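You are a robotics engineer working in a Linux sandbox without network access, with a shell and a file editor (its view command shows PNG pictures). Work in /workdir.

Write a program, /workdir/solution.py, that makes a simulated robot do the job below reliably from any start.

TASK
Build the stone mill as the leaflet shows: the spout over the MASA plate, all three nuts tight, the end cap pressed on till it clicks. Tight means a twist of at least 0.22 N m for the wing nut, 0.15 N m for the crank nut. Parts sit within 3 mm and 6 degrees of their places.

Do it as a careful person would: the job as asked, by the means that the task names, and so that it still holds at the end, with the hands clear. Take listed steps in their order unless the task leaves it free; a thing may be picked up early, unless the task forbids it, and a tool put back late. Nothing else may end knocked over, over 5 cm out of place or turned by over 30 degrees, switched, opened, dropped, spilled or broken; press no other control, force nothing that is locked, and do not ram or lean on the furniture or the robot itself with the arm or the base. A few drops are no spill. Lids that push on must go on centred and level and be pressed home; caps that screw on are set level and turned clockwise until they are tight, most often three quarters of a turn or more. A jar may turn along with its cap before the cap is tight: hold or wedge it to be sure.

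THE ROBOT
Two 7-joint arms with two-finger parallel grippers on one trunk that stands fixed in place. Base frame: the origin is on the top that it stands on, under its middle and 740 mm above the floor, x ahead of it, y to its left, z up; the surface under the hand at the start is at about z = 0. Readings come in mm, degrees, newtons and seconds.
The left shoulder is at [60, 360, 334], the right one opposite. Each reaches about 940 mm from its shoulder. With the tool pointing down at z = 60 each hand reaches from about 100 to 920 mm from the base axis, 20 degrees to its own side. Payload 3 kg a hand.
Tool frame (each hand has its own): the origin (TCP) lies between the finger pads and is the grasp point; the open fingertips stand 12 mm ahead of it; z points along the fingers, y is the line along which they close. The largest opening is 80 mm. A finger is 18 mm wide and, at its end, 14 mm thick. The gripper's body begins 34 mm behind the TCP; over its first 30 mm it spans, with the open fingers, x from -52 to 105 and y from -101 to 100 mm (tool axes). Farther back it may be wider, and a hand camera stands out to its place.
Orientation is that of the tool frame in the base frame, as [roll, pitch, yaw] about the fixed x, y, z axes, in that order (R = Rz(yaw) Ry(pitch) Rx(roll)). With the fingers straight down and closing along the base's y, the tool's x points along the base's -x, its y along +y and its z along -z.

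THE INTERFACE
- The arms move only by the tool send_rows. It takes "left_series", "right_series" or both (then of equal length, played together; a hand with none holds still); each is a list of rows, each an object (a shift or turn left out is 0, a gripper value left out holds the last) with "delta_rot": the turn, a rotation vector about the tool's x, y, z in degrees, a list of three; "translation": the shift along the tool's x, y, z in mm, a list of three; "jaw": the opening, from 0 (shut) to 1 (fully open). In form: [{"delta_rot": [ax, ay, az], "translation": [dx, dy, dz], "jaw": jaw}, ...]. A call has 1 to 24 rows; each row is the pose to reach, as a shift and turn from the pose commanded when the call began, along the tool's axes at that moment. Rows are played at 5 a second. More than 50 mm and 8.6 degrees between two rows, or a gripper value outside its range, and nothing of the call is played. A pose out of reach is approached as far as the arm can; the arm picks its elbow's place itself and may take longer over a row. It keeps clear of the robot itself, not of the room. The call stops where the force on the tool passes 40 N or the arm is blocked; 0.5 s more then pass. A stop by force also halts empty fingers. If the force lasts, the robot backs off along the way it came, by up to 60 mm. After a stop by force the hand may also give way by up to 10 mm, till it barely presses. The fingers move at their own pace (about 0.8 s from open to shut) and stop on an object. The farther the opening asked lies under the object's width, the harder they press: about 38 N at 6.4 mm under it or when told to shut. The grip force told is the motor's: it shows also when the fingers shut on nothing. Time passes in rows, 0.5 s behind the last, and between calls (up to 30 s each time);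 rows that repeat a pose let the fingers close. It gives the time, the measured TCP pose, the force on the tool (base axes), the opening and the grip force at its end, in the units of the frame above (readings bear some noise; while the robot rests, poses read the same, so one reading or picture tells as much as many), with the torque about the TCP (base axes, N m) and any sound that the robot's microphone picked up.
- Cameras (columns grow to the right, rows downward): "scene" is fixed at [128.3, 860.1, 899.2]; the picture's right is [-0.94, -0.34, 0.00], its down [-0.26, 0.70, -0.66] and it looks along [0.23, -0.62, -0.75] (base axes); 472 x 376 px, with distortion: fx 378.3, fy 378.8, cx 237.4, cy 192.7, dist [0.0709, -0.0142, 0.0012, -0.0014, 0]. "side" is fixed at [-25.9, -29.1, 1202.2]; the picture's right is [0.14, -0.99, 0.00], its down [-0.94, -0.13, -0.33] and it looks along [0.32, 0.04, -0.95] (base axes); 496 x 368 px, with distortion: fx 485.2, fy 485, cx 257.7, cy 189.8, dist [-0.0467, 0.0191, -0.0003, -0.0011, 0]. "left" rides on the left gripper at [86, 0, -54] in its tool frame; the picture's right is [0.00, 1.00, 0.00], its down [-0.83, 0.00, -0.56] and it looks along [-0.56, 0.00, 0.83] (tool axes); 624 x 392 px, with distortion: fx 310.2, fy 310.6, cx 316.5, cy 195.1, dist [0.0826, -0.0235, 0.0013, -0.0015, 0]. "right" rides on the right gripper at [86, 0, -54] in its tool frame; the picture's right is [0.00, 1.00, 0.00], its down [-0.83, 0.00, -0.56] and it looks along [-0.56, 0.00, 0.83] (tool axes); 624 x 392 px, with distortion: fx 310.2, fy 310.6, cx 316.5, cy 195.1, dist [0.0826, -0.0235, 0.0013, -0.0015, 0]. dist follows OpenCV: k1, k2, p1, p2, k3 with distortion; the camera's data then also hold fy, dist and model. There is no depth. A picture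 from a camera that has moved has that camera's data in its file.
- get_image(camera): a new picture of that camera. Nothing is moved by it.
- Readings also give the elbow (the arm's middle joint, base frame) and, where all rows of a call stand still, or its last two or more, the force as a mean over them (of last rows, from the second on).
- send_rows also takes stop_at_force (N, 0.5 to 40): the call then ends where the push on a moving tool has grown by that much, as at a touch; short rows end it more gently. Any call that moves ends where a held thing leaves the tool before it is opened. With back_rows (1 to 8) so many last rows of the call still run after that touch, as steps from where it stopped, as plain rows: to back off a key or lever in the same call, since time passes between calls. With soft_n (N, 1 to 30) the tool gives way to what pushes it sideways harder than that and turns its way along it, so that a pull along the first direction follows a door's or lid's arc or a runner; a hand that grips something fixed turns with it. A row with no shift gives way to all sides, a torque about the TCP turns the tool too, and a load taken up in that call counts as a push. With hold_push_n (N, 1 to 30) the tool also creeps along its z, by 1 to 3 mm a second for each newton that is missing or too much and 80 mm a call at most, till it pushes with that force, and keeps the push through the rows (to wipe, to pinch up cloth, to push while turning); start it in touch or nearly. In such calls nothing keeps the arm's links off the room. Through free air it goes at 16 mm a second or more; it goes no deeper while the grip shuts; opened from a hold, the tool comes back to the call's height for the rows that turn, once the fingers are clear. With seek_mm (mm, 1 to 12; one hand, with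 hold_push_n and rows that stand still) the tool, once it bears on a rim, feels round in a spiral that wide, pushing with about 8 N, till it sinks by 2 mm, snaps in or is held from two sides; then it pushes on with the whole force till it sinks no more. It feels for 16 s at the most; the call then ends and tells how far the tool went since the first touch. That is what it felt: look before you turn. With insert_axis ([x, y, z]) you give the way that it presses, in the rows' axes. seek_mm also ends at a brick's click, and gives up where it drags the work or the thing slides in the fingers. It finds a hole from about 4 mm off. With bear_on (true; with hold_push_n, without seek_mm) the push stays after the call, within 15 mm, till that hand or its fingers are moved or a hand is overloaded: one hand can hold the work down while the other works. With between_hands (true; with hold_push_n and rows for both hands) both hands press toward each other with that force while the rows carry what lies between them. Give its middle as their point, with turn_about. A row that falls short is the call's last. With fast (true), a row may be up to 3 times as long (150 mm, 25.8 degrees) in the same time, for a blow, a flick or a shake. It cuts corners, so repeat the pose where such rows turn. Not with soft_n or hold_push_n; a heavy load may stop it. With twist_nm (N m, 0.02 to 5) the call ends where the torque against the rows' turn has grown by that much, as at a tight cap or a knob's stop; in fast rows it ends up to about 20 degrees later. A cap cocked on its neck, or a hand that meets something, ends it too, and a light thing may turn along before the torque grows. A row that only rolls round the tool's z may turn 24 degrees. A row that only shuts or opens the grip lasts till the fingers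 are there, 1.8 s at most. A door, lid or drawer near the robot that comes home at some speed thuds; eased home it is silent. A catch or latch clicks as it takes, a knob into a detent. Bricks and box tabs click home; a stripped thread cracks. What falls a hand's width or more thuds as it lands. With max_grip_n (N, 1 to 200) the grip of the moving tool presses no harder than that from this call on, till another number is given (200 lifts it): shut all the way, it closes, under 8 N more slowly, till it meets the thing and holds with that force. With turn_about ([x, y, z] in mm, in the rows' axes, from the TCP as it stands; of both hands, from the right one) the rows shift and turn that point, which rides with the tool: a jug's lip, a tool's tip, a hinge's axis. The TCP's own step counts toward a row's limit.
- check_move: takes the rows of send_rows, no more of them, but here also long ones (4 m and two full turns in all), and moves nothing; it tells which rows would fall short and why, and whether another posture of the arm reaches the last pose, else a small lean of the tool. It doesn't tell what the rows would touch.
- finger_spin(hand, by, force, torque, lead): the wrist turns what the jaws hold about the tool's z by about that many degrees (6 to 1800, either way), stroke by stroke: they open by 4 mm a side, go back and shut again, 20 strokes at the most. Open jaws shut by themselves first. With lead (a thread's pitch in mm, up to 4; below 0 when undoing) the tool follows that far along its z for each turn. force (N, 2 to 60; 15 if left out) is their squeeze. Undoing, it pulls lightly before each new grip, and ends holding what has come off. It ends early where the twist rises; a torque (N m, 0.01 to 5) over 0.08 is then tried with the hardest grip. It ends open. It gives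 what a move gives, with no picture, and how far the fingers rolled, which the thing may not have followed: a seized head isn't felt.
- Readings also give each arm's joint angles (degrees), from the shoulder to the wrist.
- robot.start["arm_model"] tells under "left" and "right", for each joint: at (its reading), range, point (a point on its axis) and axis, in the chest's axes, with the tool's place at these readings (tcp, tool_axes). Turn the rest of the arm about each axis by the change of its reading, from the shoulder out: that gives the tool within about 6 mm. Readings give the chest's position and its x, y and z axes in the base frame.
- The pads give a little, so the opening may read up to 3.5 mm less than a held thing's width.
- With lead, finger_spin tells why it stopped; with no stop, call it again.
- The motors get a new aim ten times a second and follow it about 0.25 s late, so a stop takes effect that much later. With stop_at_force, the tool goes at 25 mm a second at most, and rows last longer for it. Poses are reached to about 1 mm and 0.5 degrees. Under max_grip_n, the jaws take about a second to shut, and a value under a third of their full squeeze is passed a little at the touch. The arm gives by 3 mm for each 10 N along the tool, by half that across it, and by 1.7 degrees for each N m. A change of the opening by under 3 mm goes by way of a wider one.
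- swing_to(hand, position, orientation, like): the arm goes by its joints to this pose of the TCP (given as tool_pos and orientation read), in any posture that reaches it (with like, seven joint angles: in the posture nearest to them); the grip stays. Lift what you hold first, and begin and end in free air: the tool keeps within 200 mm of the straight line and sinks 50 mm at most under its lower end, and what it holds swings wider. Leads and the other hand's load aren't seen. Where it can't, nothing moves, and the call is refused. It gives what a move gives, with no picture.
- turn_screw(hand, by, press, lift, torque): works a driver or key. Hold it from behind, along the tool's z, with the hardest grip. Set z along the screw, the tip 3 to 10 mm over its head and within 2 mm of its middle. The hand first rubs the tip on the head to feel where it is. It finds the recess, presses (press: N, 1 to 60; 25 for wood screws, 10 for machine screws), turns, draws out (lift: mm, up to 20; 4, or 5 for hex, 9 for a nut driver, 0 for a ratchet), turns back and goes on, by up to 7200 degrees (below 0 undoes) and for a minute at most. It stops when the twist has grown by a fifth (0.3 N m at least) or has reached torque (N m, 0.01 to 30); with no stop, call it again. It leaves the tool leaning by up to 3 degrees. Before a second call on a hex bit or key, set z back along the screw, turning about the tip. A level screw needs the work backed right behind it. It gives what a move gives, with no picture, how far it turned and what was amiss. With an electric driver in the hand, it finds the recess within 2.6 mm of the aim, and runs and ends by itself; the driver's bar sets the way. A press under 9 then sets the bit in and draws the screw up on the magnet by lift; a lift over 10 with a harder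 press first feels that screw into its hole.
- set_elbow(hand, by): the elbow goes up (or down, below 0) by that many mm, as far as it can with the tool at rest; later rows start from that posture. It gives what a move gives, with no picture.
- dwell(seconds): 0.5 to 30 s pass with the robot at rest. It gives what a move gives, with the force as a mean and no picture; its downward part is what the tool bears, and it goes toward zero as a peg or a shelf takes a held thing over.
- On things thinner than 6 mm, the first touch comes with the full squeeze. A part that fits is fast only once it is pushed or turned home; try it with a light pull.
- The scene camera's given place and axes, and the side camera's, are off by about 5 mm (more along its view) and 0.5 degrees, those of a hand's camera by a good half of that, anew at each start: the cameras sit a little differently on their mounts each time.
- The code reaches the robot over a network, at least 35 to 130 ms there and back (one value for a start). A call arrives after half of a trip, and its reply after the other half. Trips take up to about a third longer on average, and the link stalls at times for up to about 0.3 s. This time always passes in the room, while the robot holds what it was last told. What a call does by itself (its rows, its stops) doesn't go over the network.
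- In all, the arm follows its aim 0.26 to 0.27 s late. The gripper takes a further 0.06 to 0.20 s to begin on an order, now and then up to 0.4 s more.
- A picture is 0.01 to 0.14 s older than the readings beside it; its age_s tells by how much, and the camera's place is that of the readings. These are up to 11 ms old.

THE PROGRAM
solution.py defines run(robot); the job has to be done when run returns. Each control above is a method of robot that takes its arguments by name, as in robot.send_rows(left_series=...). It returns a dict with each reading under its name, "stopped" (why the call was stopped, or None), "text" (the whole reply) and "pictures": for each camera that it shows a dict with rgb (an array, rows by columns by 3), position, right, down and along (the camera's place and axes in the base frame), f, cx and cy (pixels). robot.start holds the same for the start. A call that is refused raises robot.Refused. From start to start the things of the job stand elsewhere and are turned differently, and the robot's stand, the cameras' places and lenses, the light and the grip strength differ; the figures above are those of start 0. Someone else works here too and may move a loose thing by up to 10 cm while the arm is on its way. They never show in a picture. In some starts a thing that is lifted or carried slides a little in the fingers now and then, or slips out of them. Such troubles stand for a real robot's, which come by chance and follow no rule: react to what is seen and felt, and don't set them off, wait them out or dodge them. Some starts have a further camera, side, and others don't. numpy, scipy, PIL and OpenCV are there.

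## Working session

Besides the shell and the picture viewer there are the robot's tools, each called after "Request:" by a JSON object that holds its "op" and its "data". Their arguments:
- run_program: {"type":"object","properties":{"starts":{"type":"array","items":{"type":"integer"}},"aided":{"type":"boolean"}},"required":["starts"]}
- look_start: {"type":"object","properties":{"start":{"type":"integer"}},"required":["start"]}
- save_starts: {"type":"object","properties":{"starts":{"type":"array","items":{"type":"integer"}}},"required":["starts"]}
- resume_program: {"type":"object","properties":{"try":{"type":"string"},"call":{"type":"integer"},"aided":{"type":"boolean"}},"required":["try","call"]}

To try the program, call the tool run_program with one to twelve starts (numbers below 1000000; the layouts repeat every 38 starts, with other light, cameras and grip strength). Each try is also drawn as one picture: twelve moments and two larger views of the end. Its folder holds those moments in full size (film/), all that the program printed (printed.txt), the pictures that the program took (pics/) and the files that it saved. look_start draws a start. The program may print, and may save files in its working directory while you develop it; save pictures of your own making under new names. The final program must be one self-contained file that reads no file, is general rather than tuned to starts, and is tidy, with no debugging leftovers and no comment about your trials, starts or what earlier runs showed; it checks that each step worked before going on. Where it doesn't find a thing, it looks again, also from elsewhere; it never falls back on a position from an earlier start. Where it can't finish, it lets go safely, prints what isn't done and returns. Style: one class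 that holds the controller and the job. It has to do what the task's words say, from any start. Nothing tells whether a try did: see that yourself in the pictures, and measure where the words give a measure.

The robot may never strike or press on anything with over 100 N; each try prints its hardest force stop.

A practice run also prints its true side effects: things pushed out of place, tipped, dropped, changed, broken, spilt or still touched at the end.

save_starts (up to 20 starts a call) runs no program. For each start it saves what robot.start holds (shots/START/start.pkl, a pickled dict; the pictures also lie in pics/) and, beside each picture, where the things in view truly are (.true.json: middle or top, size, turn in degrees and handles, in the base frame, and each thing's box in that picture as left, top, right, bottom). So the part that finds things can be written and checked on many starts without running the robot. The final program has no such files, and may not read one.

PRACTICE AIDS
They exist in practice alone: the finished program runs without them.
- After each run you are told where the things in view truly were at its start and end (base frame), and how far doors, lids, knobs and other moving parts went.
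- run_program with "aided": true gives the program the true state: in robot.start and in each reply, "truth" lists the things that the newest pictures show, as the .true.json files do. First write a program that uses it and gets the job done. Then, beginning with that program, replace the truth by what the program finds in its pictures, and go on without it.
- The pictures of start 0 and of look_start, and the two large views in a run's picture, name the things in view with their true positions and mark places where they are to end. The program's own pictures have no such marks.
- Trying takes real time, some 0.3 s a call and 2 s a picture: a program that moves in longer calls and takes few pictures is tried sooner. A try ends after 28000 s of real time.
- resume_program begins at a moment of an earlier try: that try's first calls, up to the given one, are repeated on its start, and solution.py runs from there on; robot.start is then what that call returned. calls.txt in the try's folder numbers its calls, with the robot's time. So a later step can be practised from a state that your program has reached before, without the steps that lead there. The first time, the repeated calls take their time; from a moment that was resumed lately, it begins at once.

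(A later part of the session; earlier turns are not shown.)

```bash
cd /workdir; cat src/c_arm.py src/d_vision.py
```

```text
# ---------------------------------------------------------------- the arms

def hand_balls():
    """Balls (x, y, z, radius) in the tool frame that fill the gripper without its fingers."""
    rows = [row_of_balls((x, -92, -39), (x, 92, -39), 5, 7) for x in (-14, 0, 14)]
    rows += [row_of_balls((0, -81, -56), (0, 81, -56), 21, 14),
             row_of_balls((0, -77, -78), (0, 77, -78), 25, 20),
             row_of_balls((0, -75, -104), (0, 75, -104), 28, 30),
             row_of_balls((0, 0, -95), (0, 0, -95), 33),
             row_of_balls((0, -76, -130), (0, 76, -130), 24, 40),
             row_of_balls((0, 0, -135), (0, 0, -245), 49, 22),
             row_of_balls((30, 0, -94), (76, 0, -75), 5, 6),
             row_of_balls((87, 0, -66), (87, 0, -66), 16)]
    rows += [row_of_balls((x, -10, z), (x, 10, z), 4, 7)
             for x, z in ((72, -66), (83, -60), (93, -53), (101, -67), (-47, -46), (-47, -58),
                          (-47, -68), (-47, -77), (-36, -46))]
    return np.vstack(rows)


def finger_balls():
    """Balls in the tool frame that fill both fingers when they are shut."""
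    tip = [(x, y, z, 3) for x, y, z in product((-6, 0, 6), (3, 11), (TIP - 3, 3, -3))]
    shank = [(x, y, z, 5.5) for x in (-4.5, 4.5) for y, z in ((13, -10), (17, -17), (20, -24), (20, -31))]
    return np.vstack([tip + shank, np.array(tip + shank) * (1, -1, 1, 1)])


TIP = 12.0
READY = (-15.0, 0.0, 115.0, 0.0, 80.0)
HAND_BALLS, FINGER_BALLS = hand_balls(), finger_balls()


def placed_fingers(poses, openings):
    spread = np.sign(FINGER_BALLS[:, 1:2]) * poses[:, None, :3, 1] * np.reshape(openings, (-1, 1, 1)) / 2
    return placed_balls(poses, FINGER_BALLS) + spread


def make_arm(model, chest):
    """The arm's chain and balls round its links, from the robot's own description."""
    points = apply(chest, model["point"])
    axes = unit(np.array(model["axis"]) @ chest[:3, :3].T)
    tool = np.eye(4)
    tool[:3, :3] = Rotation.from_matrix(np.array(model["tool_axes"]).T).as_matrix()
    tool[:3, 3] = model["tcp"]
    shoulder, upper, elbow, wrist = points[0], points[2], points[3], points[4]
    fore = axes[4] * np.sign(axes[4] @ (wrist - elbow))
    strap = -np.sign(shoulder[1]) * axes[5]
    links = [(1, row_of_balls(shoulder - 65 * axes[1], shoulder + 65 * axes[1], 66)),
             (1, row_of_balls(between_points(shoulder, upper, 0.3), upper, 64)),
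             (3, row_of_balls(elbow - 55 * axes[3], elbow + 55 * axes[3], 62)),
             (3, row_of_balls(wrist - 350 * fore, wrist - 200 * fore, 60, 50)),
             (4, row_of_balls(wrist - 160 * fore + 55 * strap, wrist - 50 * fore + 88 * strap, 44, 37)),
             (4, row_of_balls(wrist, wrist + 80 * strap, 56, 40))]
    limits = np.array(model["range"], float).T
    limits[1, 3] -= 2
    return Record(at=np.array(model["at"]), limits=limits, points=points, axes=axes,
                  cross=np.cross(np.eye(3), axes[:, None]), tool=chest @ tool, shoulder=shoulder,
                  side=np.sign(shoulder[1]), balls=np.vstack([b for _, b in links]),
                  ball_link=np.concatenate([[k] * len(b) for k, b in links]))


def between_points(start, end, share):
    return start + share * (end - start)


def link_motions(arm, joints):
    """How far each link has moved from its described place: (n, 7, 4, 4) for joints (n, 7)."""
    angle = np.radians(joints - arm.at)[..., None, None]
    rotation = np.eye(3) + np.sin(angle) * arm.cross + (1 - np.cos(angle)) * (arm.cross @ arm.cross)
    motions = np.tile(np.eye(4), (len(joints), 7, 1, 1))
    motions[..., :3, :3] = rotation
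    motions[..., :3, 3] = arm.points - (rotation @ arm.points[..., None])[..., 0]
    for k in range(1, 7):
        motions[:, k] = motions[:, k - 1] @ motions[:, k]
    return motions


def tool_poses(arm, joints):
    return link_motions(arm, np.atleast_2d(joints))[:, 6] @ arm.tool


def placed_balls(poses, balls):
    """Middles (n, m, 3) of balls that ride with each of the poses."""
    return balls[:, :3] @ poses[:, :3, :3].transpose(0, 2, 1) + poses[:, None, :3, 3]


def link_balls(arm, joints):
    motions = link_motions(arm, joints)[:, arm.ball_link]
    return (motions[..., :3, :3] @ arm.balls[:, :3, None])[..., 0] + motions[..., :3, 3]


def joint_room(arm, joints):
    return np.minimum(joints - arm.limits[0], arm.limits[1] - joints)


def solve_joints(arm, goals, seeds, rounds=25, comfort=0.0):
    """Joints near the seeds that reach the goal poses, and whether they do."""
    joints = np.array(seeds, float)
    for step in range(rounds + 1):
        motions = link_motions(arm, joints)
        tool = motions[:, 6] @ arm.tool
        twists = Rotation.from_matrix(goals[:, :3, :3] @ tool[:, :3, :3].transpose(0, 2, 1)).as_rotvec()
        error = np.c_[(goals[:, :3, 3] - tool[:, :3, 3]) / 300, twists]
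        if step == rounds:
            return joints, norm(error, axis=1) < 0.003
        axes = (motions[..., :3, :3] @ arm.axes[..., None])[..., 0]
        points = (motions[..., :3, :3] @ arm.points[..., None])[..., 0] + motions[..., :3, 3]
        rates = np.concatenate([np.cross(axes, tool[:, None, :3, 3] - points) / 300, axes], 2)
        jacobian = rates.transpose(0, 2, 1)
        push = np.radians(np.maximum(25 + arm.limits[0] - joints, 0) - np.maximum(25 + joints - arm.limits[1], 0))
        push *= comfort * (step < rounds - 4)
        error -= (jacobian @ push[..., None])[..., 0]
        damping = (1e-4 + 0.03 * (error ** 2).sum(1))[:, None, None] * np.eye(6)
        change = (rates @ np.linalg.solve(jacobian @ rates + damping, error[..., None]))[..., 0] + push
        change *= np.minimum(1, 0.5 / np.maximum(np.abs(change).max(1, keepdims=True), 1e-9))
        joints = np.clip(joints + np.degrees(change), arm.limits[0] + 2, arm.limits[1] - 2)


def posture_seeds(arm, goals):
    """First guesses (n, k, 7) of the joints for each goal, with the elbow and the wrist in several places."""
    wrist = goals[:, :3, 3] - 207 * goals[:, :3, 2] - arm.shoulder
    bearing = -arm.side * np.degrees(np.arctan2(wrist[:, 1], wrist[:, 0]))
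    lean = np.interp(norm(wrist[:, :2], axis=1), (200, 450, 750), (-10, 10, 60))
    bend = np.interp(norm(wrist, axis=1), (250, 500, 720), (165, 120, 50))
    seeds = []
    for swivel, roll, flex in ((0, 0, 60), (0, 70, 60), (0, -70, 60), (55, 0, 60), (-55, 0, 60), (55, 90, 60), (-55, -90, 60),
                               (-90, 70, 60), (90, -70, 60), (0, 140, 0), (0, -140, 0)):
        seed = np.c_[bearing - 0.7 * swivel, lean + 0.25 * abs(swivel) + (60 - flex) / 3, 0 * lean + swivel, bend,
                     np.tile((roll, flex, -45), (len(goals), 1))]
        rest = inv(tool_poses(arm, seed)) @ goals
        spin = np.degrees(np.arctan2(rest[:, 1, 0] - rest[:, 0, 1], rest[:, 0, 0] + rest[:, 1, 1]))
        seed[:, 6] += spin * np.sign(arm.axes[6] @ arm.tool[:3, 2])
        seeds.append(np.clip(seed, arm.limits[0] + 10, arm.limits[1] - 10))
    return np.stack(seeds, 1)


def posture_cost(arm, joints):
    """Low for a posture with a raised elbow and room at every joint."""
    cramped = (np.maximum(22 - joint_room(arm, joints), 0) ** 2).sum(-1) / 100
    return (cramped + (joints[..., 2] / 90) ** 2 + (joints[..., 4] / 110) ** 2
            + (np.maximum(45 - joints[..., 3], 0) / 12) ** 2 + (np.minimum(joints[..., 1], 0) / 60) ** 2)


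HAND_HULL = np.vstack([row_of_balls((0, -70, -70), (0, 70, -70), 42, 35), row_of_balls((0, -35, -8), (0, 35, -8), 25, 35),
                       row_of_balls((0, 0, -135), (0, 0, -245), 50, 55), row_of_balls((0, -70, -125), (0, 70, -125), 32, 140),
                       row_of_balls((87, 0, -66), (87, 0, -66), 22)])
POLE = solid(lathe([(0, 52), (85, 52)]), block((-115, 58), (-28, 28), (85, 118)),
             loft([(110, 0, 0, 0, 22), (850, -165, 0, 0, 22)]), block((-200, -70), (-70, 70), (830, 940)))
PEDESTAL = solid(lathe([(0, 76), (60, 70), (140, 58), (280, 58)]),
                 loft([(0, -70, 55, 65, 30), (90, -45, 35, 35, 30), (140, -10, 20, 20, 30)]))
PEDESTAL_GUARD = solid(lathe([(0, 106), (420, 106)]))
KEEP_OFF = 136.0


def ball_gaps(middles, radii, other_middles, other_radii):
    """The least gap between two sets of balls, for each of n placings."""
    apart = norm(middles[:, :, None] - other_middles[:, None], axis=-1)
    return (apart - radii[:, None] - other_radii).min((1, 2))


# ---------------------------------------------------------------- pictures and edges

FINGER = solid(loft([(-36, 20, 9, 12, 0), (-24, 18, 9, 11.5, 0), (-6, 7.5, 8.5, 10, 0), (12, 7, 8, 9.5, 0)]))
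OPPONENT = np.array([[0.3, 0.5, 0.2], [0.9, -0.9, 0.0], [0.4, 0.4, -0.8]], np.float32)


def make_view(picture, opening):
    """A picture with its lens, and the camera's pose as it is told."""
    told = shift(*picture["position"])
    told[:3, :3] = Rotation.from_matrix(np.c_[picture["right"], picture["down"], picture["along"]]).as_matrix()
    rgb = np.ascontiguousarray(picture["rgb"][..., :3])
    return Record(rgb=rgb, told=told, camera=told, tool=told @ inv(MOUNT), opening=opening, tints=None,
                  tones=cv2.GaussianBlur(rgb.astype(np.float32) @ OPPONENT.T, (0, 0), 0.6),
                  focal=np.array([picture["f"], picture.get("fy", picture["f"])], float),
                  centre=np.array([picture["cx"], picture["cy"]], float),
                  lens=np.array(picture.get("dist", np.zeros(5)), float))


def project(view, points):
    """Pixels of points given in the camera's frame."""
    flat = np.clip(points[..., :2] / np.maximum(points[..., 2:], 1), -1.6, 1.6)
    x, y = flat[..., 0], flat[..., 1]
    k1, k2, p1, p2, k3 = view.lens
    r = np.minimum(x * x + y * y, 2)
    gain = 1 + r * (k1 + r * (k2 + r * k3))
    bent = np.stack([x * gain + 2 * p1 * x * y + p2 * (r + 2 * x * x),
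                     y * gain + 2 * p2 * x * y + p1 * (r + 2 * y * y)], -1)
    return bent * view.focal + view.centre


def pixels_of(view, points):
    return project(view, apply(inv(view.camera), points))


def rays_of(view, pixels):
    matrix = np.array([[view.focal[0], 0, view.centre[0]], [0, view.focal[1], view.centre[1]], [0, 0, 1]])
    flat = cv2.undistortPoints(np.asarray(pixels, float).reshape(-1, 1, 2), matrix, view.lens)[:, 0]
    return np.c_[flat, np.ones(len(flat))] @ view.camera[:3, :3].T


def on_level(view, pixels, height):
    """Where the pixels' rays meet the level plane at this height."""
    rays, eye = rays_of(view, pixels), view.camera[:3, 3]
    return eye + rays * ((height - eye[2]) / np.minimum(rays[:, 2:], -1e-3))


def table_points(view):
    """Where each pixel's ray meets the level of the table top."""
    height, width = view.rgb.shape[:2]
    pixels = np.stack(np.meshgrid(np.arange(1.5, width, 4), np.arange(1.5, height, 4)), -1)
    return cv2.resize(on_level(view, pixels, 0).reshape(*pixels.shape[:2], 3), (width, height))


def in_picture(view, pixels, border=3):
    size = np.array(view.rgb.shape[1::-1])
    return ((pixels > border) & (pixels < size - 1 - border)).all(-1)


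def sample(image, pixels):
    """The image's values at pixels (n, m, 2)."""
    maps = pixels.astype(np.float32)
    return cv2.remap(image, maps[..., 0], maps[..., 1], cv2.INTER_LINEAR, borderMode=cv2.BORDER_REPLICATE)


def finger_bodies(tool, opening):
    return [(FINGER, tool @ turn(z=angle) @ shift(opening / 2)) for angle in (90, -90)]


def outline(piece, section, spacing):
    """Points round one section of a loft, with their tangents."""
    z, x, hx, hy, r = section
    if hx == hy == 0:
        angle = np.linspace(0, 2 * np.pi, max(12, int(2 * np.pi * r / spacing)), endpoint=False) + 0.05
        c, s = np.cos(angle), np.sin(angle)
        return np.c_[x + r * c, piece.y + r * s, 0 * c + z], np.c_[-s, c, 0 * c]
    sides = [line((x - hx, piece.y + k * (hy + r), z), (x + hx, piece.y + k * (hy + r), z), spacing) for k in (-1, 1)]
    sides += [line((x + k * (hx + r), piece.y - hy, z), (x + k * (hx + r), piece.y + hy, z), spacing) for k in (-1, 1)]
    return tuple(np.vstack(part) for part in zip(*sides))


def line(start, end, spacing):
    start, end = np.array(start, float), np.array(end, float)
    count = max(1, int(round(norm(end - start) / spacing)))
    shares = (np.arange(count)[:, None] + 0.5) / count
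    return start + shares * (end - start), np.tile(unit(end - start), (count, 1))


def creases(shape):
    """The shape's sharp edges: points, tangents, the normals of both faces and the inner angle."""
    if shape.edges is None:
        pieces = []
        for piece in shape.lofts:
            spacing = np.clip(piece.sections[:, 2:].max() / 8, 1.2, 5)
            pieces += [outline(piece, section, spacing) for section in piece.sections]
            if not piece.sections[:, 4].any():
                for a, b in product((-1, 1), repeat=2):
                    corners = [(x + a * hx, piece.y + b * hy, z) for z, x, hx, hy, _ in piece.sections]
                    pieces += [line(p, q, spacing) for p, q in zip(corners, corners[1:])]
        points, tangents = (np.vstack(part) for part in zip(*pieces))
        across = unit(np.cross(tangents, (0.31, 0.57, 0.76)))
        basis = np.stack([across, np.cross(tangents, across)], 1)

        def direction(angle):
            return np.stack([np.cos(angle), np.sin(angle)], -1) @ basis

        angles = np.arange(60) * np.pi / 30
        inside = distance(shape, points[:, None] + 0.25 * direction(angles[None])) < 0
        begins = inside & ~np.roll(inside, 1, 1)
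        first, span = angles[begins.argmax(1)] - np.pi / 60, inside.mean(1) * 2 * np.pi
        normals = direction(np.c_[first - np.pi / 2, first + span + np.pi / 2])
        keep = (begins.sum(1) == 1) & (np.abs(span - np.pi) > 0.15)
        shape.edges = points[keep], tangents[keep], normals[keep], np.degrees(span[keep])
    return shape.edges


def contours(shape, eye):
    """Points, tangents and normals where the round sides turn away from the eye."""
    found = [np.zeros((3, 0, 3))]
    for piece in shape.lofts:
        if piece.hole or piece.sections[:, 2:4].any():
            continue
        for (z0, x, _, _, r0), (z1, _, _, _, r1) in zip(piece.sections, piece.sections[1:]):
            z, r = line((z0, r0, 0), (z1, r1, 0), np.clip((z1 - z0) / 14, 1.2, 4))[0].T[:2]
            slope, dx, dy = (r1 - r0) / (z1 - z0), eye[0] - x, eye[1] - piece.y
            cosine = (r0 + slope * (eye[2] - z0)) / max(np.hypot(dx, dy), 1e-6)
            for side in (-1, 1) * bool(abs(cosine) < 1):
                angle = np.arctan2(dy, dx) + side * np.arccos(cosine)
                c, s, ones = np.cos(angle), np.sin(angle), np.ones((len(z), 1))
                found.append(np.array([np.c_[x + r * c, piece.y + r * s, z], ones * unit(np.array([slope * c, slope * s, 1])),
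                                       ones * unit(np.array([c, s, -slope]))]))
    points, tangents, normals = np.concatenate(found, 1)
    keep = distance(shape, points + 0.2 * normals) > 0.05
    keep &= distance(shape, points - 0.2 * normals) < 0
    return points[keep], tangents[keep], normals[keep]


def unhidden(points, eye, bodies):
    """Which points the eye sees past the bodies."""
    rays, ranges = unit(eye - points), norm(eye - points, axis=1)
    clear = np.ones(len(points), bool)
    for shape, pose in bodies:
        origin, ray = (points - pose[:3, 3]) @ pose[:3, :3], rays @ pose[:3, :3]
        ends = (np.array([shape.low, shape.high])[:, None] - origin) / np.where(np.abs(ray) < 1e-9, 1e-9, ray)
        gone, last = np.maximum(ends.min(0).max(1), 0.6), np.minimum(ends.max(0).min(1), ranges)
        for _ in range(40):
            going = np.flatnonzero(clear & (gone < last))
            if not len(going):
                break
            gap = distance(shape, origin[going] + gone[going, None] * ray[going])
            clear[going[gap < 0]] = False
            gone[going] += np.maximum(gap, 1.2)
    return clear


def seen_edges(view, shape, seen_as, others=()):
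    """Points, tangents and weights of the edges that show of a shape at this pose in the camera's frame."""
    eye = inv(seen_as)[:3, 3]
    points, tangents, normals, inner = creases(shape)
    facing = (normals * unit(eye - points)[:, None]).sum(-1) > 0.03
    sharpness = np.clip((np.abs(inner - 180) - 25) / 65, 0, 1)
    weights = np.where(inner < 180, np.where(facing.all(1), 0.7 * sharpness, facing.any(1)),
                       0.3 * sharpness * facing.all(1))
    weights = weights * np.where(points[:, 2] < shape.low[2] + 0.1, 0.5, 1)
    more_points, more_tangents, more_normals = contours(shape, eye)
    outward = np.vstack([unit(normals.sum(1)), more_normals])
    points, tangents = np.vstack([points, more_points]), np.vstack([tangents, more_tangents])
    weights = np.r_[weights, np.ones(len(more_points))]
    weights *= np.minimum(1.3 * norm(np.cross(tangents, unit(eye - points)), axis=1), 1)
    keep = (weights > 0.1) & in_picture(view, project(view, apply(seen_as, points)))
    back = inv(view.camera @ seen_as)
    bodies = [(shape, np.eye(4))] + [(other, back @ pose) for other, pose in others]
    keep[keep] = unhidden(points[keep] + 0.3 * outward[keep], eye, bodies)
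    return points[keep], tangents[keep], weights[keep]


def edge_pixels(view, points, tangents, seen_as):
    """Pixels of edge points and the unit normals of the edges in the picture."""
    pixels = project(view, apply(seen_as, points))
    along = unit(project(view, apply(seen_as, points + 0.1 * tangents)) - pixels)
    return pixels, along[..., ::-1] * (1, -1)


def edge_profiles(view, pixels, normals, reach):
    """Offsets along the normals, and how strong an edge of that direction lies at each."""
    offsets = np.arange(-reach - 1, reach + 1.01, 0.5)
    spots = pixels[:, None] + offsets[:, None] * normals[:, None]
    before, middle, after = (sample(view.tones, spots + k * normals[:, None, ::-1] * (1, -1)) for k in (-1, 0, 1))
    tones = (before + middle + after) / 3
    level = ndimage.uniform_filter1d(tones[..., 0], 9, axis=1)[:, 1:-1] + 25
    across = norm(tones[:, 2:] - tones[:, :-2], axis=2)
    return offsets[1:-1], np.maximum(across - 0.25 * norm(after - before, axis=2)[:, 1:-1], 0) / level


def edge_merits(view, pixels, normals, reach):
    """Offsets along the normals, how surely an edge lies at each (0 to 1), and the profiles that tell so."""
    offsets, strength = edge_profiles(view, pixels, normals, reach)
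    left, middle, right = strength[:, :-2], strength[:, 1:-1], strength[:, 2:]
    merit = middle ** 2 / (middle ** 2 + 0.04 ** 2) * (middle >= left) * (middle > right)
    return offsets[1:-1], merit, (left, middle, right)


def nearest_edges(view, pixels, normals, reach):
    """For each pixel the offset of the likeliest edge within reach, and its strength from 0 to 1."""
    offsets, merit, profiles = edge_merits(view, pixels, normals, reach)
    best = (merit * (profiles[1] + 0.1) ** 0.3 * np.exp(-(offsets / (0.8 * reach)) ** 2)).argmax(1)
    a, b, c, merit = (values[np.arange(len(best)), best] for values in (*profiles, merit))
    return offsets[best] + 0.25 * np.clip((c - a) / np.maximum(2 * b - a - c, 1e-6), -1, 1), merit


def search_edges(sights, seen_as, spread):
    """The values, anywhere within the spread, that lay the most edges onto edges: a narrowing random search."""
    random, skip = np.random.default_rng(0), sum(len(sight[1]) for sight in sights) // 400 + 1
    sights = [(view, *(part[::skip] for part in edges)) for view, *edges in sights]
    poses = [seen_as(0.01 * step) for step in np.vstack([0 * spread, np.diag(spread)])]
    lines = [edge_pixels(view, points, tangents, pose) for (view, points, tangents, _), pose in zip(sights, poses[0])]
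    slopes = np.hstack([[100 * ((project(sight[0], apply(moved[k], sight[1])) - pixels) * normals).sum(1) for moved in poses[1:]]
                        for k, (sight, (pixels, normals)) in enumerate(zip(sights, lines))]).astype(np.float32)
    reach = int(np.clip(2.5 * np.percentile(norm(slopes, axis=0), 80), 3, 40))
    merits = [edge_merits(sight[0], *line, reach) for sight, line in zip(sights, lines)]
    merit = np.vstack([m * np.minimum(profiles[1] / 0.25, 1) ** 0.3 for _, m, profiles in merits])
    weights, middle = np.concatenate([sight[3] for sight in sights]), merit.shape[1] // 2
    shape = np.linalg.eigh(slopes * weights @ slopes.T / weights.sum())
    best, step = np.zeros((1, len(spread))), 1e3
    for blur in np.geomspace(max(reach / 9, 1.2), 0.8, 4):
        bell = np.exp(-(np.arange(-int(4 * blur), int(4 * blur) + 1) / (2 * blur)) ** 2)
        near = np.exp(ndimage.grey_dilation(np.log(merit + 1e-3), structure=np.log(bell)[None], mode="constant", cval=-7))
        near = np.pad(near * weights[:, None] / weights.sum(), ((0, 0), (1, 1)))
        sizes = np.minimum(1.1, step / np.sqrt(np.maximum(shape[0], 1e-9)))
        trials = np.vstack([best, best[random.integers(len(best), size=1500)]
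                            + random.normal(size=(1500, len(spread))) * sizes @ shape[1].T])
        cells = np.clip(2 * (trials.astype(np.float32) @ slopes) + middle + 1.5, 0, near.shape[1] - 1).astype(np.int32)
        scores = near.ravel()[cells + near.shape[1] * np.arange(len(near))].sum(1) - (trials ** 2).sum(1) / 100
        best, step = trials[np.argsort(-scores)[:20]], 0.7 * blur
    return best[0] * spread


def fit_edges(sights, seen_as, spread, reaches, start=0.0):
    """Finds the values that lay edges best onto pictures.

    sights holds (view, edge points, tangents, weights); seen_as(values) gives each sight's pose in its
    camera's frame. The values are expected within spread of zero. Returns them with the
    share of each sight's edges that is borne out.
    """
    spread = np.array(spread, float)
    values = np.zeros(len(spread)) + start
    used = [k for k, sight in enumerate(sights) if len(sight[1])]

    def match(reach):
        poses = seen_as(values)
        for k in used:
            view, points, tangents, weights = sights[k]
            pixels, normals = edge_pixels(view, points, tangents, poses[k])
            offsets, merit = nearest_edges(view, pixels, normals, reach)
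            yield k, pixels + offsets[:, None] * normals, normals, weights * merit, offsets

    for reach in np.repeat(reaches, 2) if used else ():
        matches = list(match(reach))

        def misses(trial):
            poses = seen_as(trial)
            return np.concatenate([((project(sights[k][0], apply(poses[k], sights[k][1])) - found) * normals).sum(1)
                                   for k, found, normals, _, _ in matches])

        trust = np.concatenate([m[3] for m in matches])
        miss = misses(values)
        slopes = np.array([misses(values + 0.01 * step) - miss for step in np.eye(len(values))]).T / 0.01
        change = np.zeros(len(values))
        for _ in range(5):
            weight = 0.25 * trust / (1 + ((miss + slopes @ change) / (0.3 * reach)) ** 2) ** 2
            change = -np.linalg.solve(slopes.T @ (weight[:, None] * slopes) + np.diag(spread ** -2.0),
                                      slopes.T @ (weight * miss) + values / spread ** 2)
        values = values + change
    support = np.zeros(len(sights))
    for k, _, _, trust, offsets in match(2):
        support[k] = (trust * np.exp(-(offsets / 0.9) ** 2)).sum() / (sights[k][3].sum() + 1)
    return values, support


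def viewpoint(target, away, elevation=90.0, bearing=0.0):
    """The tool pose whose camera looks at the target from so far away, facing along the bearing."""
    facing = turn(z=bearing) @ turn(y=elevation - 55.77) @ DOWN @ MOUNT
    facing[:3, 3] = np.array(target) - away * facing[:3, 2]
    return facing @ inv(MOUNT)
```

```bash
cd /workdir; cat src/e_find.py src/f_kinds.py
```

```text
# ---------------------------------------------------------------- colours, and finding things by them

GREY, RED, BRASS, HANDLE, BOARD = (-0.21, 0.34), (0.55, 0.26), (0.05, -0.5), (0.14, -0.17), (0.11, 0.14)
GLARE = (-0.24, 0.15)
CELL = 2.0
ON_TABLE = (3, 3, 0.01, 0.01, 0.01, 5)
NEAR_TABLE = (1.5, 1.5, 1.2, 0.01, 0.01, 2)
SNUG = (0.5, 0.3, 0.5, 0.5, 0.7, 0.7)


def tints_of(view):
    """Each pixel's redness, blueness and lightness, as logarithms, compared with the table top."""
    if view.tints is None:
        red, green, blue = cv2.split(np.log(cv2.GaussianBlur(view.rgb.astype(np.float32), (0, 0), 0.7) + 4))
        tints = np.dstack([red - green, blue - green, green])
        table = np.array([0.27, -0.45, 5.0], np.float32)
        for tolerance in (0.2, 0.1, 0.06):
            wooden = tints[(np.abs(tints[..., :2] - table[:2]) < tolerance).all(2)]
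            if len(wooden) > 3000:
                table = np.median(wooden, 0)
        view.tints = tints - table
    return view.tints


def share_of(tints, colours):
    """How much of one of the colours there is in each tint, from 0 (bare table) to 1."""
    shares = []
    for a, b in colours:
        along = (tints[..., 0] * a + tints[..., 1] * b) / (a * a + b * b)
        beside = (tints[..., 0] * b - tints[..., 1] * a) / (a * a + b * b) / np.maximum(along, 0.7)
        share = np.clip(1.5 * along - 0.25, 0, 1) * np.exp(-(beside / 0.55) ** 4)
        shares.append(np.clip(tints[..., 2] / 0.12 - 1, 0, 1) * (tints[..., 0] < -0.08) if (a, b) == GLARE else share)
    return np.max(shares, 0)


def bare_table(view):
    tints = tints_of(view)
    return (np.abs(tints[..., 0] - 0.01) < 0.065) & (np.abs(tints[..., 1] + 0.02) < 0.13) & (tints[..., 2] > -0.8)


def covered(view, bodies, margin=2):
    """The pixels behind the bodies, holes and all."""
    mask = np.zeros(view.rgb.shape[:2], np.uint8)
    for shape, pose in bodies:
        for piece in (p for p in shape.lofts if not p.hole):
            rings = [apply(inv(view.camera) @ pose, outline(piece, section, 8)[0]) for section in piece.sections]
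            for points in map(np.vstack, zip(rings, rings[1:])):
                points = np.linspace(points, points.mean(0), 4)[:3].reshape(-1, 3)
                if (points[:, 2] > 10).any():
                    cv2.fillConvexPoly(mask, cv2.convexHull(project(view, points[points[:, 2] > 10]).astype(np.int32)), 1)
    return cv2.dilate(mask, np.ones((2 * margin + 1,) * 2, np.uint8)) > 0


def table_grid(xs, ys, cell=CELL):
    return np.stack(np.meshgrid(np.arange(*xs, cell), np.arange(*ys, cell), [0.0], indexing="ij"), -1)[:, :, 0]


def level_map(views, images, grid, height):
    """The mean of the views' images, laid onto a level plane, and how well each cell was seen."""
    total, weights = 0, 1e-6
    for view, image in zip(views, images):
        local = apply(inv(view.camera), grid + (0, 0, height))
        pixels = project(view, local)
        weight = in_picture(view, pixels) * (local[..., 2] > 30) * sample(view.open.astype(np.float32), pixels)
        weight = weight * (abs(view.camera[2, 3] - height) / norm(local, axis=-1)) ** 6
        total, weights = total + weight * sample(image.astype(np.float32), pixels), weights + weight
    return (total / weights).astype(np.float32), weights


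def footprint(shape, rest):
    """A filter for level maps that answers to the shape's outline from above, as it rests on the table."""
    corners = apply(rest, list(product(*zip(shape.low, shape.high))))
    half = CELL * np.ceil(norm(corners[:, :2], axis=1).max() / CELL + 5)
    grid = table_grid((-half, half + 1), (-half, half + 1))
    inside = np.any([distance(shape, apply(inv(rest), grid + (0, 0, z))) < 0.5
                     for z in np.arange(1, corners[:, 2].max(), 4)], 0)
    away = ndimage.distance_transform_edt(~inside)
    around = (away > 1) & (away < 5)
    return (inside / inside.sum() - around / around.sum()).astype(np.float32)


def likely_places(evidence, grid, shape, rest, period, count, allowed=True):
    """The poses at which the shape's footprint matches a level map best."""
    kernel = footprint(shape, rest)
    middle = (len(kernel) - 1) / 2
    yaws = np.arange(0, max(period, 1), np.clip(300 / middle, 4, 20))
    best, best_yaw = np.full(evidence.shape, -1, np.float32), np.zeros(evidence.shape, np.float32)
    for yaw in yaws:
        turned = cv2.warpAffine(kernel, cv2.getRotationMatrix2D((middle, middle), yaw, 1), kernel.shape)
        answer = cv2.filter2D(evidence, -1, turned, borderType=cv2.BORDER_CONSTANT)
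        best_yaw[answer > best] = yaw
        best = np.maximum(best, answer)
    peaks = np.argwhere((best == ndimage.maximum_filter(best, 9)) & (best > 0.1) & allowed)
    peaks = peaks[np.argsort(-best[tuple(peaks.T)])[:count]]
    return [shift(*grid[i, j]) @ turn(z=best_yaw[i, j]) @ rest for i, j in peaks]


def overlap(views, shape, pose, colours):
    """How well the shape's silhouette and the colours' patches agree, from 0 to 1."""
    both, either = 0.0, 1e-6
    for view in views:
        corners = apply(inv(view.camera) @ pose, list(product(*zip(shape.low, shape.high))))
        spots = np.clip(project(view, corners), 0, view.rgb.shape[1::-1])
        low, high = spots.min(0) - 5, spots.max(0) + 5
        pixels = np.stack(np.meshgrid(*np.linspace(low, high, 36).T), -1).reshape(-1, 2)
        usable = in_picture(view, pixels) & (sample(view.open.astype(np.float32), pixels[None])[0] > 0.5)
        if usable.sum() < 100:
            continue
        inside = np.zeros(len(pixels), bool)
        inside[usable] = ~unhidden(on_level(view, pixels[usable], -1), view.camera[:3, 3], [(shape, pose)])
        near = usable & ndimage.binary_dilation(inside.reshape(36, 36), iterations=5).ravel()
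        if near.any():
            shares = share_of(sample(tints_of(view), pixels[near][None])[0], colours)
            both, either = both + np.minimum(shares, inside[near]).sum(), either + np.maximum(shares, inside[near]).sum()
    return both / (either + 20)


def fit_pose(views, shape, pose, spread, others=(), pivot=None, searches=2):
    """The pose near the given one that fits the edges in the views best, and the share of edges borne out.

    spread tells how far it may shift and turn along the axes of the pivot, a level frame if left out.
    """
    frame, spread = shift(*pose[:3, 3]) if pivot is None else pivot, np.array(spread, float)
    before, after, values = np.array([inv(view.camera) @ frame for view in views]), inv(frame) @ pose, np.zeros(6)
    for stage in range(searches + 1):
        sights = [(view, *seen_edges(view, shape, ahead @ twist(values) @ after, finger_bodies(view.tool, view.opening) + list(others)))
                  for view, ahead in zip(views, before)]
        shown = [k for k, sight in enumerate(sights) if len(sight[1]) > 5]
        if not shown:
            return pose, 0.0
        sights = [sights[k] for k in shown]
        if stage < searches:
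            values = values + search_edges(sights, lambda six: before[shown] @ twist(values + six) @ after, spread / 2 ** stage)
    values, support = fit_edges(sights, lambda six: before[shown] @ twist(six) @ after, spread, (2.5, 1.5), values)
    return frame @ twist(values) @ after, np.average(support, weights=[sight[3].sum() for sight in sights])


def pad_edges(opening):
    """Points, tangents and weights of the outline of both dark finger pads, in the tool's frame."""
    corners = [(9, 0, 9.1), (9, 9, 9.1), (9, 9, -6), (9, 8, -6), (-9, 8, -6), (-9, 0, -6), (-9, 0, 1)]
    lines = [line(*ends, 0.7) for k, ends in enumerate(zip(corners, corners[1:])) if k != 2]
    points, tangents = (np.vstack([part[1:-1] for part in parts]) for parts in zip(*lines))
    points[:, 1] += opening / 2
    mirror = np.array([1, -1, 1])
    return np.vstack([points, points * mirror]), np.vstack([tangents, tangents * -mirror]), np.ones(2 * len(points))


def pad_view(views):
    """One camera's views merged into a view in which only its own fingers stay sharp."""
    merged = Record(**vars(views[0]))
    merged.tones = np.mean([view.tones for view in views], 0)
    return merged


def rough_mount(view):
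    """The camera's shift on its mount, to a millimetre, from where the dark pads lie in its picture."""
    points, tangents, _ = pad_edges(view.opening)
    shifts = np.array(list(product(np.arange(-8, 8.1, 0.5), np.arange(-8, 8.1, 0.5), range(-12, 13))))
    local, normals = apply(inv(MOUNT), points), edge_pixels(view, points, tangents, inv(MOUNT))[1]
    light, contrasts = np.log(view.tones[..., 0] + 10), []
    for some in np.array_split(shifts, 10):
        pixels = project(view, local - some[:, None])
        contrasts.append(np.clip(sample(light, pixels + 2 * normals) - sample(light, pixels - 2 * normals), -0.5, 0.5).mean(1))
    return shift(*shifts[np.abs(np.concatenate(contrasts)).argmax()])


def not_bare(views, points):
    """Which points have no bare table behind them in any of the views, and whether two views saw them."""
    solid_there, seen = np.ones(points.shape[:-1], bool), np.zeros(points.shape[:-1], int)
    for view in views:
        local = apply(inv(view.camera), points)
        pixels = project(view, local)
        inside = in_picture(view, pixels) & (local[..., 2] > 30)
        solid_there &= ~(inside & (sample(view.bare, pixels) > 0.5))
        seen += inside & (sample(view.open.astype(np.float32), pixels) > 0.5)
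    return solid_there, seen > 1


def large_patches(views, grid):
    """The cells in or by patches that are too large for a small part, and in which no view shows the table top."""
    for view in views:
        view.bare = cv2.erode((bare_table(view) & view.open).astype(np.float32), np.ones((3, 3)))
    hidden = not_bare(views, grid + (0, 0, 4))[0].astype(np.uint8)
    large = cv2.morphologyEx(hidden, cv2.MORPH_OPEN, cv2.getStructuringElement(cv2.MORPH_ELLIPSE, (23, 23)))
    return cv2.dilate(large, np.ones((5, 5), np.uint8)) > 0


def best_views(views, point, count):
    """The views that show the point, nearest first."""
    showing = []
    for view in views:
        local = apply(inv(view.camera), [point])
        pixel = project(view, local)
        if local[0, 2] > 30 and in_picture(view, pixel, 8)[0] and view.open[int(pixel[0, 1]), int(pixel[0, 0])]:
            showing.append((norm(local), view))
    return [view for _, view in sorted(showing, key=lambda pair: pair[0])[:count]]


# ---------------------------------------------------------------- the kinds of parts and how to hold them

def pinch(point, azimuth, lean, width, cost=0.0, spare=11, roll=0.0, exact=True):
    """A grasp in a part's frame. The fingers close across the azimuth; a positive lean lifts the camera.

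    A grasp that is not exact serves only to move the part about on the table.
    """
    pose = shift(*point) @ turn(z=azimuth) @ turn(x=roll) @ turn(y=lean) @ DOWN
    return Record(pose=pose, width=width, opening=min(width + spare, 80), offset=0.0, cost=cost, exact=exact)


def over(floor, lean):
    """The height of the tool when its leaning fingertips are just over a floor."""
    return floor + TIP * np.cos(np.radians(lean)) + 9 * abs(np.sin(np.radians(lean)))


def lowest_tip(tool):
    return tool[2, 3] + TIP * tool[2, 2] - 9 * abs(tool[2, 0])


def round_pinches(floor, width, leans, exact_leans, step=15, x=0, cost=0.0):
    return [pinch((x, 0, over(floor, lean)), azimuth, lean, width, cost + abs(lean) / 25, exact=lean in exact_leans)
            for azimuth, lean in product(range(0, 360, step), leans)]


def turned(grasp, angle):
    return Record(**{**vars(grasp), "pose": turn(z=angle) @ grasp.pose})


def filling(shape):
    """Balls that cover the shape, for keeping it clear of things while it is carried."""
    step = np.clip(norm(shape.high - shape.low) / 14, 5, 13)
    axes = [np.linspace(low + 2, high - 2, int((high - low) / step) + 2) for low, high in zip(shape.low, shape.high)]
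    points = np.array(list(product(*axes)))
    points = points[distance(shape, points) < 0.45 * step]
    return np.c_[points, np.full(len(points), 0.4 * step)]


def kind(shape, colours, level, period, grasps, outline_period=None, rest=np.eye(4)):
    """level is the height at which it shows best; period is the turn that leaves it as it was, 0 if any does."""
    return Record(shape=shape, colours=colours, level=level, period=period, grasps=grasps, rest=rest,
                  balls=filling(shape), outline_period=period if outline_period is None else outline_period)


SIDES = (0, 180)
LEANS = (0, 20, -20, 40, -40, 55)
KINDS = {
    "trough": kind(TROUGH, (GREY,), 12, 360, [
        turned(pinch((0, 78.1, over(5.5, lean)), side, lean, 3, abs(lean) / 20, 24), angle)
        for angle, side, lean in product(range(120, 421, 10), SIDES, (0, 20, -20))]),
    "runner stone": kind(RUNNER, (GREY, RED), 26, 90, round_pinches(29, 52, (42, 62), (42, 62), 5, cost=-1.5) + round_pinches(29, 52, (0, 20), ()), 0),
    "bed stone": kind(BED, (GREY,), 26, 90, [
        turned(pinch((0, 35.5, over(14.5, lean)), side, lean, 38, abs(lean) / 15, 14), angle)
        for angle, side, lean in product(range(0, 360, 90), SIDES, (0, 12, -12))], 0),
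    "hopper": kind(HOPPER, (GREY,), 42, 0, [
        turned(pinch((0, 52.5, 48), side, lean, 3, abs(lean) / 20, 50, 39 if side else -39), angle)
        for angle, side, lean in product(range(0, 360, 15), SIDES, (0, 20, -20))]),
    "bridge": kind(BRIDGE, (RED,), 12, 180, [
        pinch((x, 0, over(1, lean)), side, lean, 26, abs(lean) / 30 + abs(x) / 40)
        for x, side, lean in product((-55, -45, -35, 35, 45, 55), SIDES, (0, 15, -15, 30, -30))]),
    "spindle": kind(SPINDLE, (GREY,), 12, 90, [
        turned(pinch((np.sign(lean) * (over(1, 90 - abs(lean)) - 6), 0, z), 0, lean, 12, (z - 95) / 12 + abs(lean) / 60), angle)
        for angle, z, lean in product(range(0, 360, 90), (97, 108), (-90, -75, -60, -48, 68, 78, 90))],
        360, shift(-95, 0, 6) @ turn(y=90)),
    "crank": kind(CRANK, (RED,), 12, 360, [
        pinch((x, 0, over(floor, lean)), side, lean, width, abs(lean) / 25 + (x == 0) / 2)
        for (x, floor, width), side, lean in product(((-30, 1, 16), (0, 3, 24)), SIDES, LEANS)]
        + round_pinches(42, 7.6, LEANS, (), 30, -CRANK_ARM, 2)),
    "feed worm": kind(WORM, (GREY,), 42, 90, round_pinches(30, 25, (44, 56), (44, 56), 5, cost=-1.5) + round_pinches(24, 25, LEANS, ()), 0),
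    "grip": kind(GRIP, (HANDLE,), 42, 0, round_pinches(28, 26, LEANS, (0, 20, -20))),
    "bush": kind(BUSH, (BRASS, GLARE), 12, 0, round_pinches(13.5, 28, LEANS, (0,))),
    "crank nut": kind(CRANK_NUT, (BRASS, GLARE), 12, 0, round_pinches(5, 26, LEANS, (0,))),
    "wing nut": kind(WING_NUT, (GREY,), 12, 180, round_pinches(3.5, 16, LEANS, (0,), 180) + [
        turned(grasp, 90) for grasp in round_pinches(6, 36, LEANS, (), 180, cost=1)]),
    "end cap": kind(CAP, (GREY,), 12, 0, round_pinches(2, 19, LEANS, (0, 20, -20))),
}
RAKES = [pinch((0, 26, over(3, lean)), -90 if lean > 0 else 90, lean, 50, abs(lean) / 20) for lean in (-5, -15, -25, 15, 30, 40)]
FORKS = [pinch((-CRANK_ARM, 0, 30), 180 * (lean > 0) + skew, lean, 7.6, abs(skew) / 40, 28)
         for lean, skew in product((60, 75, 90, -48, -60, -75, -90), (0, 20, -20, 40, -40))]
NUT_STROKE = 52

for name, sort in KINDS.items():
    sort.push = {"runner stone": 4, "feed worm": 4, "grip": 5, "bush": 4}.get(name, 3)
    sort.slack = {"trough": 1.2, "bed stone": 1.5, "runner stone": 10, "feed worm": 8, "crank": 8, "bridge": 0.5}.get(name, 0)
    sort.pivot = 5 if name in ("trough", "spindle", "crank", "bridge", "bed stone", "hopper") else 1
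    sort.leeway = {"spindle": (18, 5, 25), "bridge": (8, 5, 20), "wing nut": (3, 25, 25), "trough": (3, 4, 0), "bed stone": (2, 3, 0), "hopper": (2, 4, 0),
                   "crank": (3, 5, 0), "runner stone": (3, 15, 8), "feed worm": (4.5, 15, 4), "grip": (4.5, 15, 3)}.get(name, (5, 15, 25))
    sort.short = {"runner stone": 7, "feed worm": 2.5}.get(name, 0)


def spiral(radius, slack, phase):
    """Offsets (x, y, turn) that wind out to the radius and come back to the middle, while they rock by the slack."""
    count = int(np.clip(6 * radius + 2, 10, 22))
    shares = np.sqrt(np.arange(1, count + 1) / count)
    angles = phase + shares * min(count * 2.6 / radius, 2 * np.pi * radius / 0.9)
    out = np.c_[radius * shares * np.cos(angles), radius * shares * np.sin(angles), slack * np.sin(np.arange(1, count + 1) * 2 * np.pi / count)]
    return np.vstack([out, 0.4 * out[-1], np.zeros(3)])


def part_span(shape):
    return (shape.high - shape.low)[:2].max()


def like_poses(pose, sort):
    """The poses in which a part of this kind looks and fits the same."""
    return [pose @ turn(z=angle) for angle in range(0, 360, sort.period or 30)]
```

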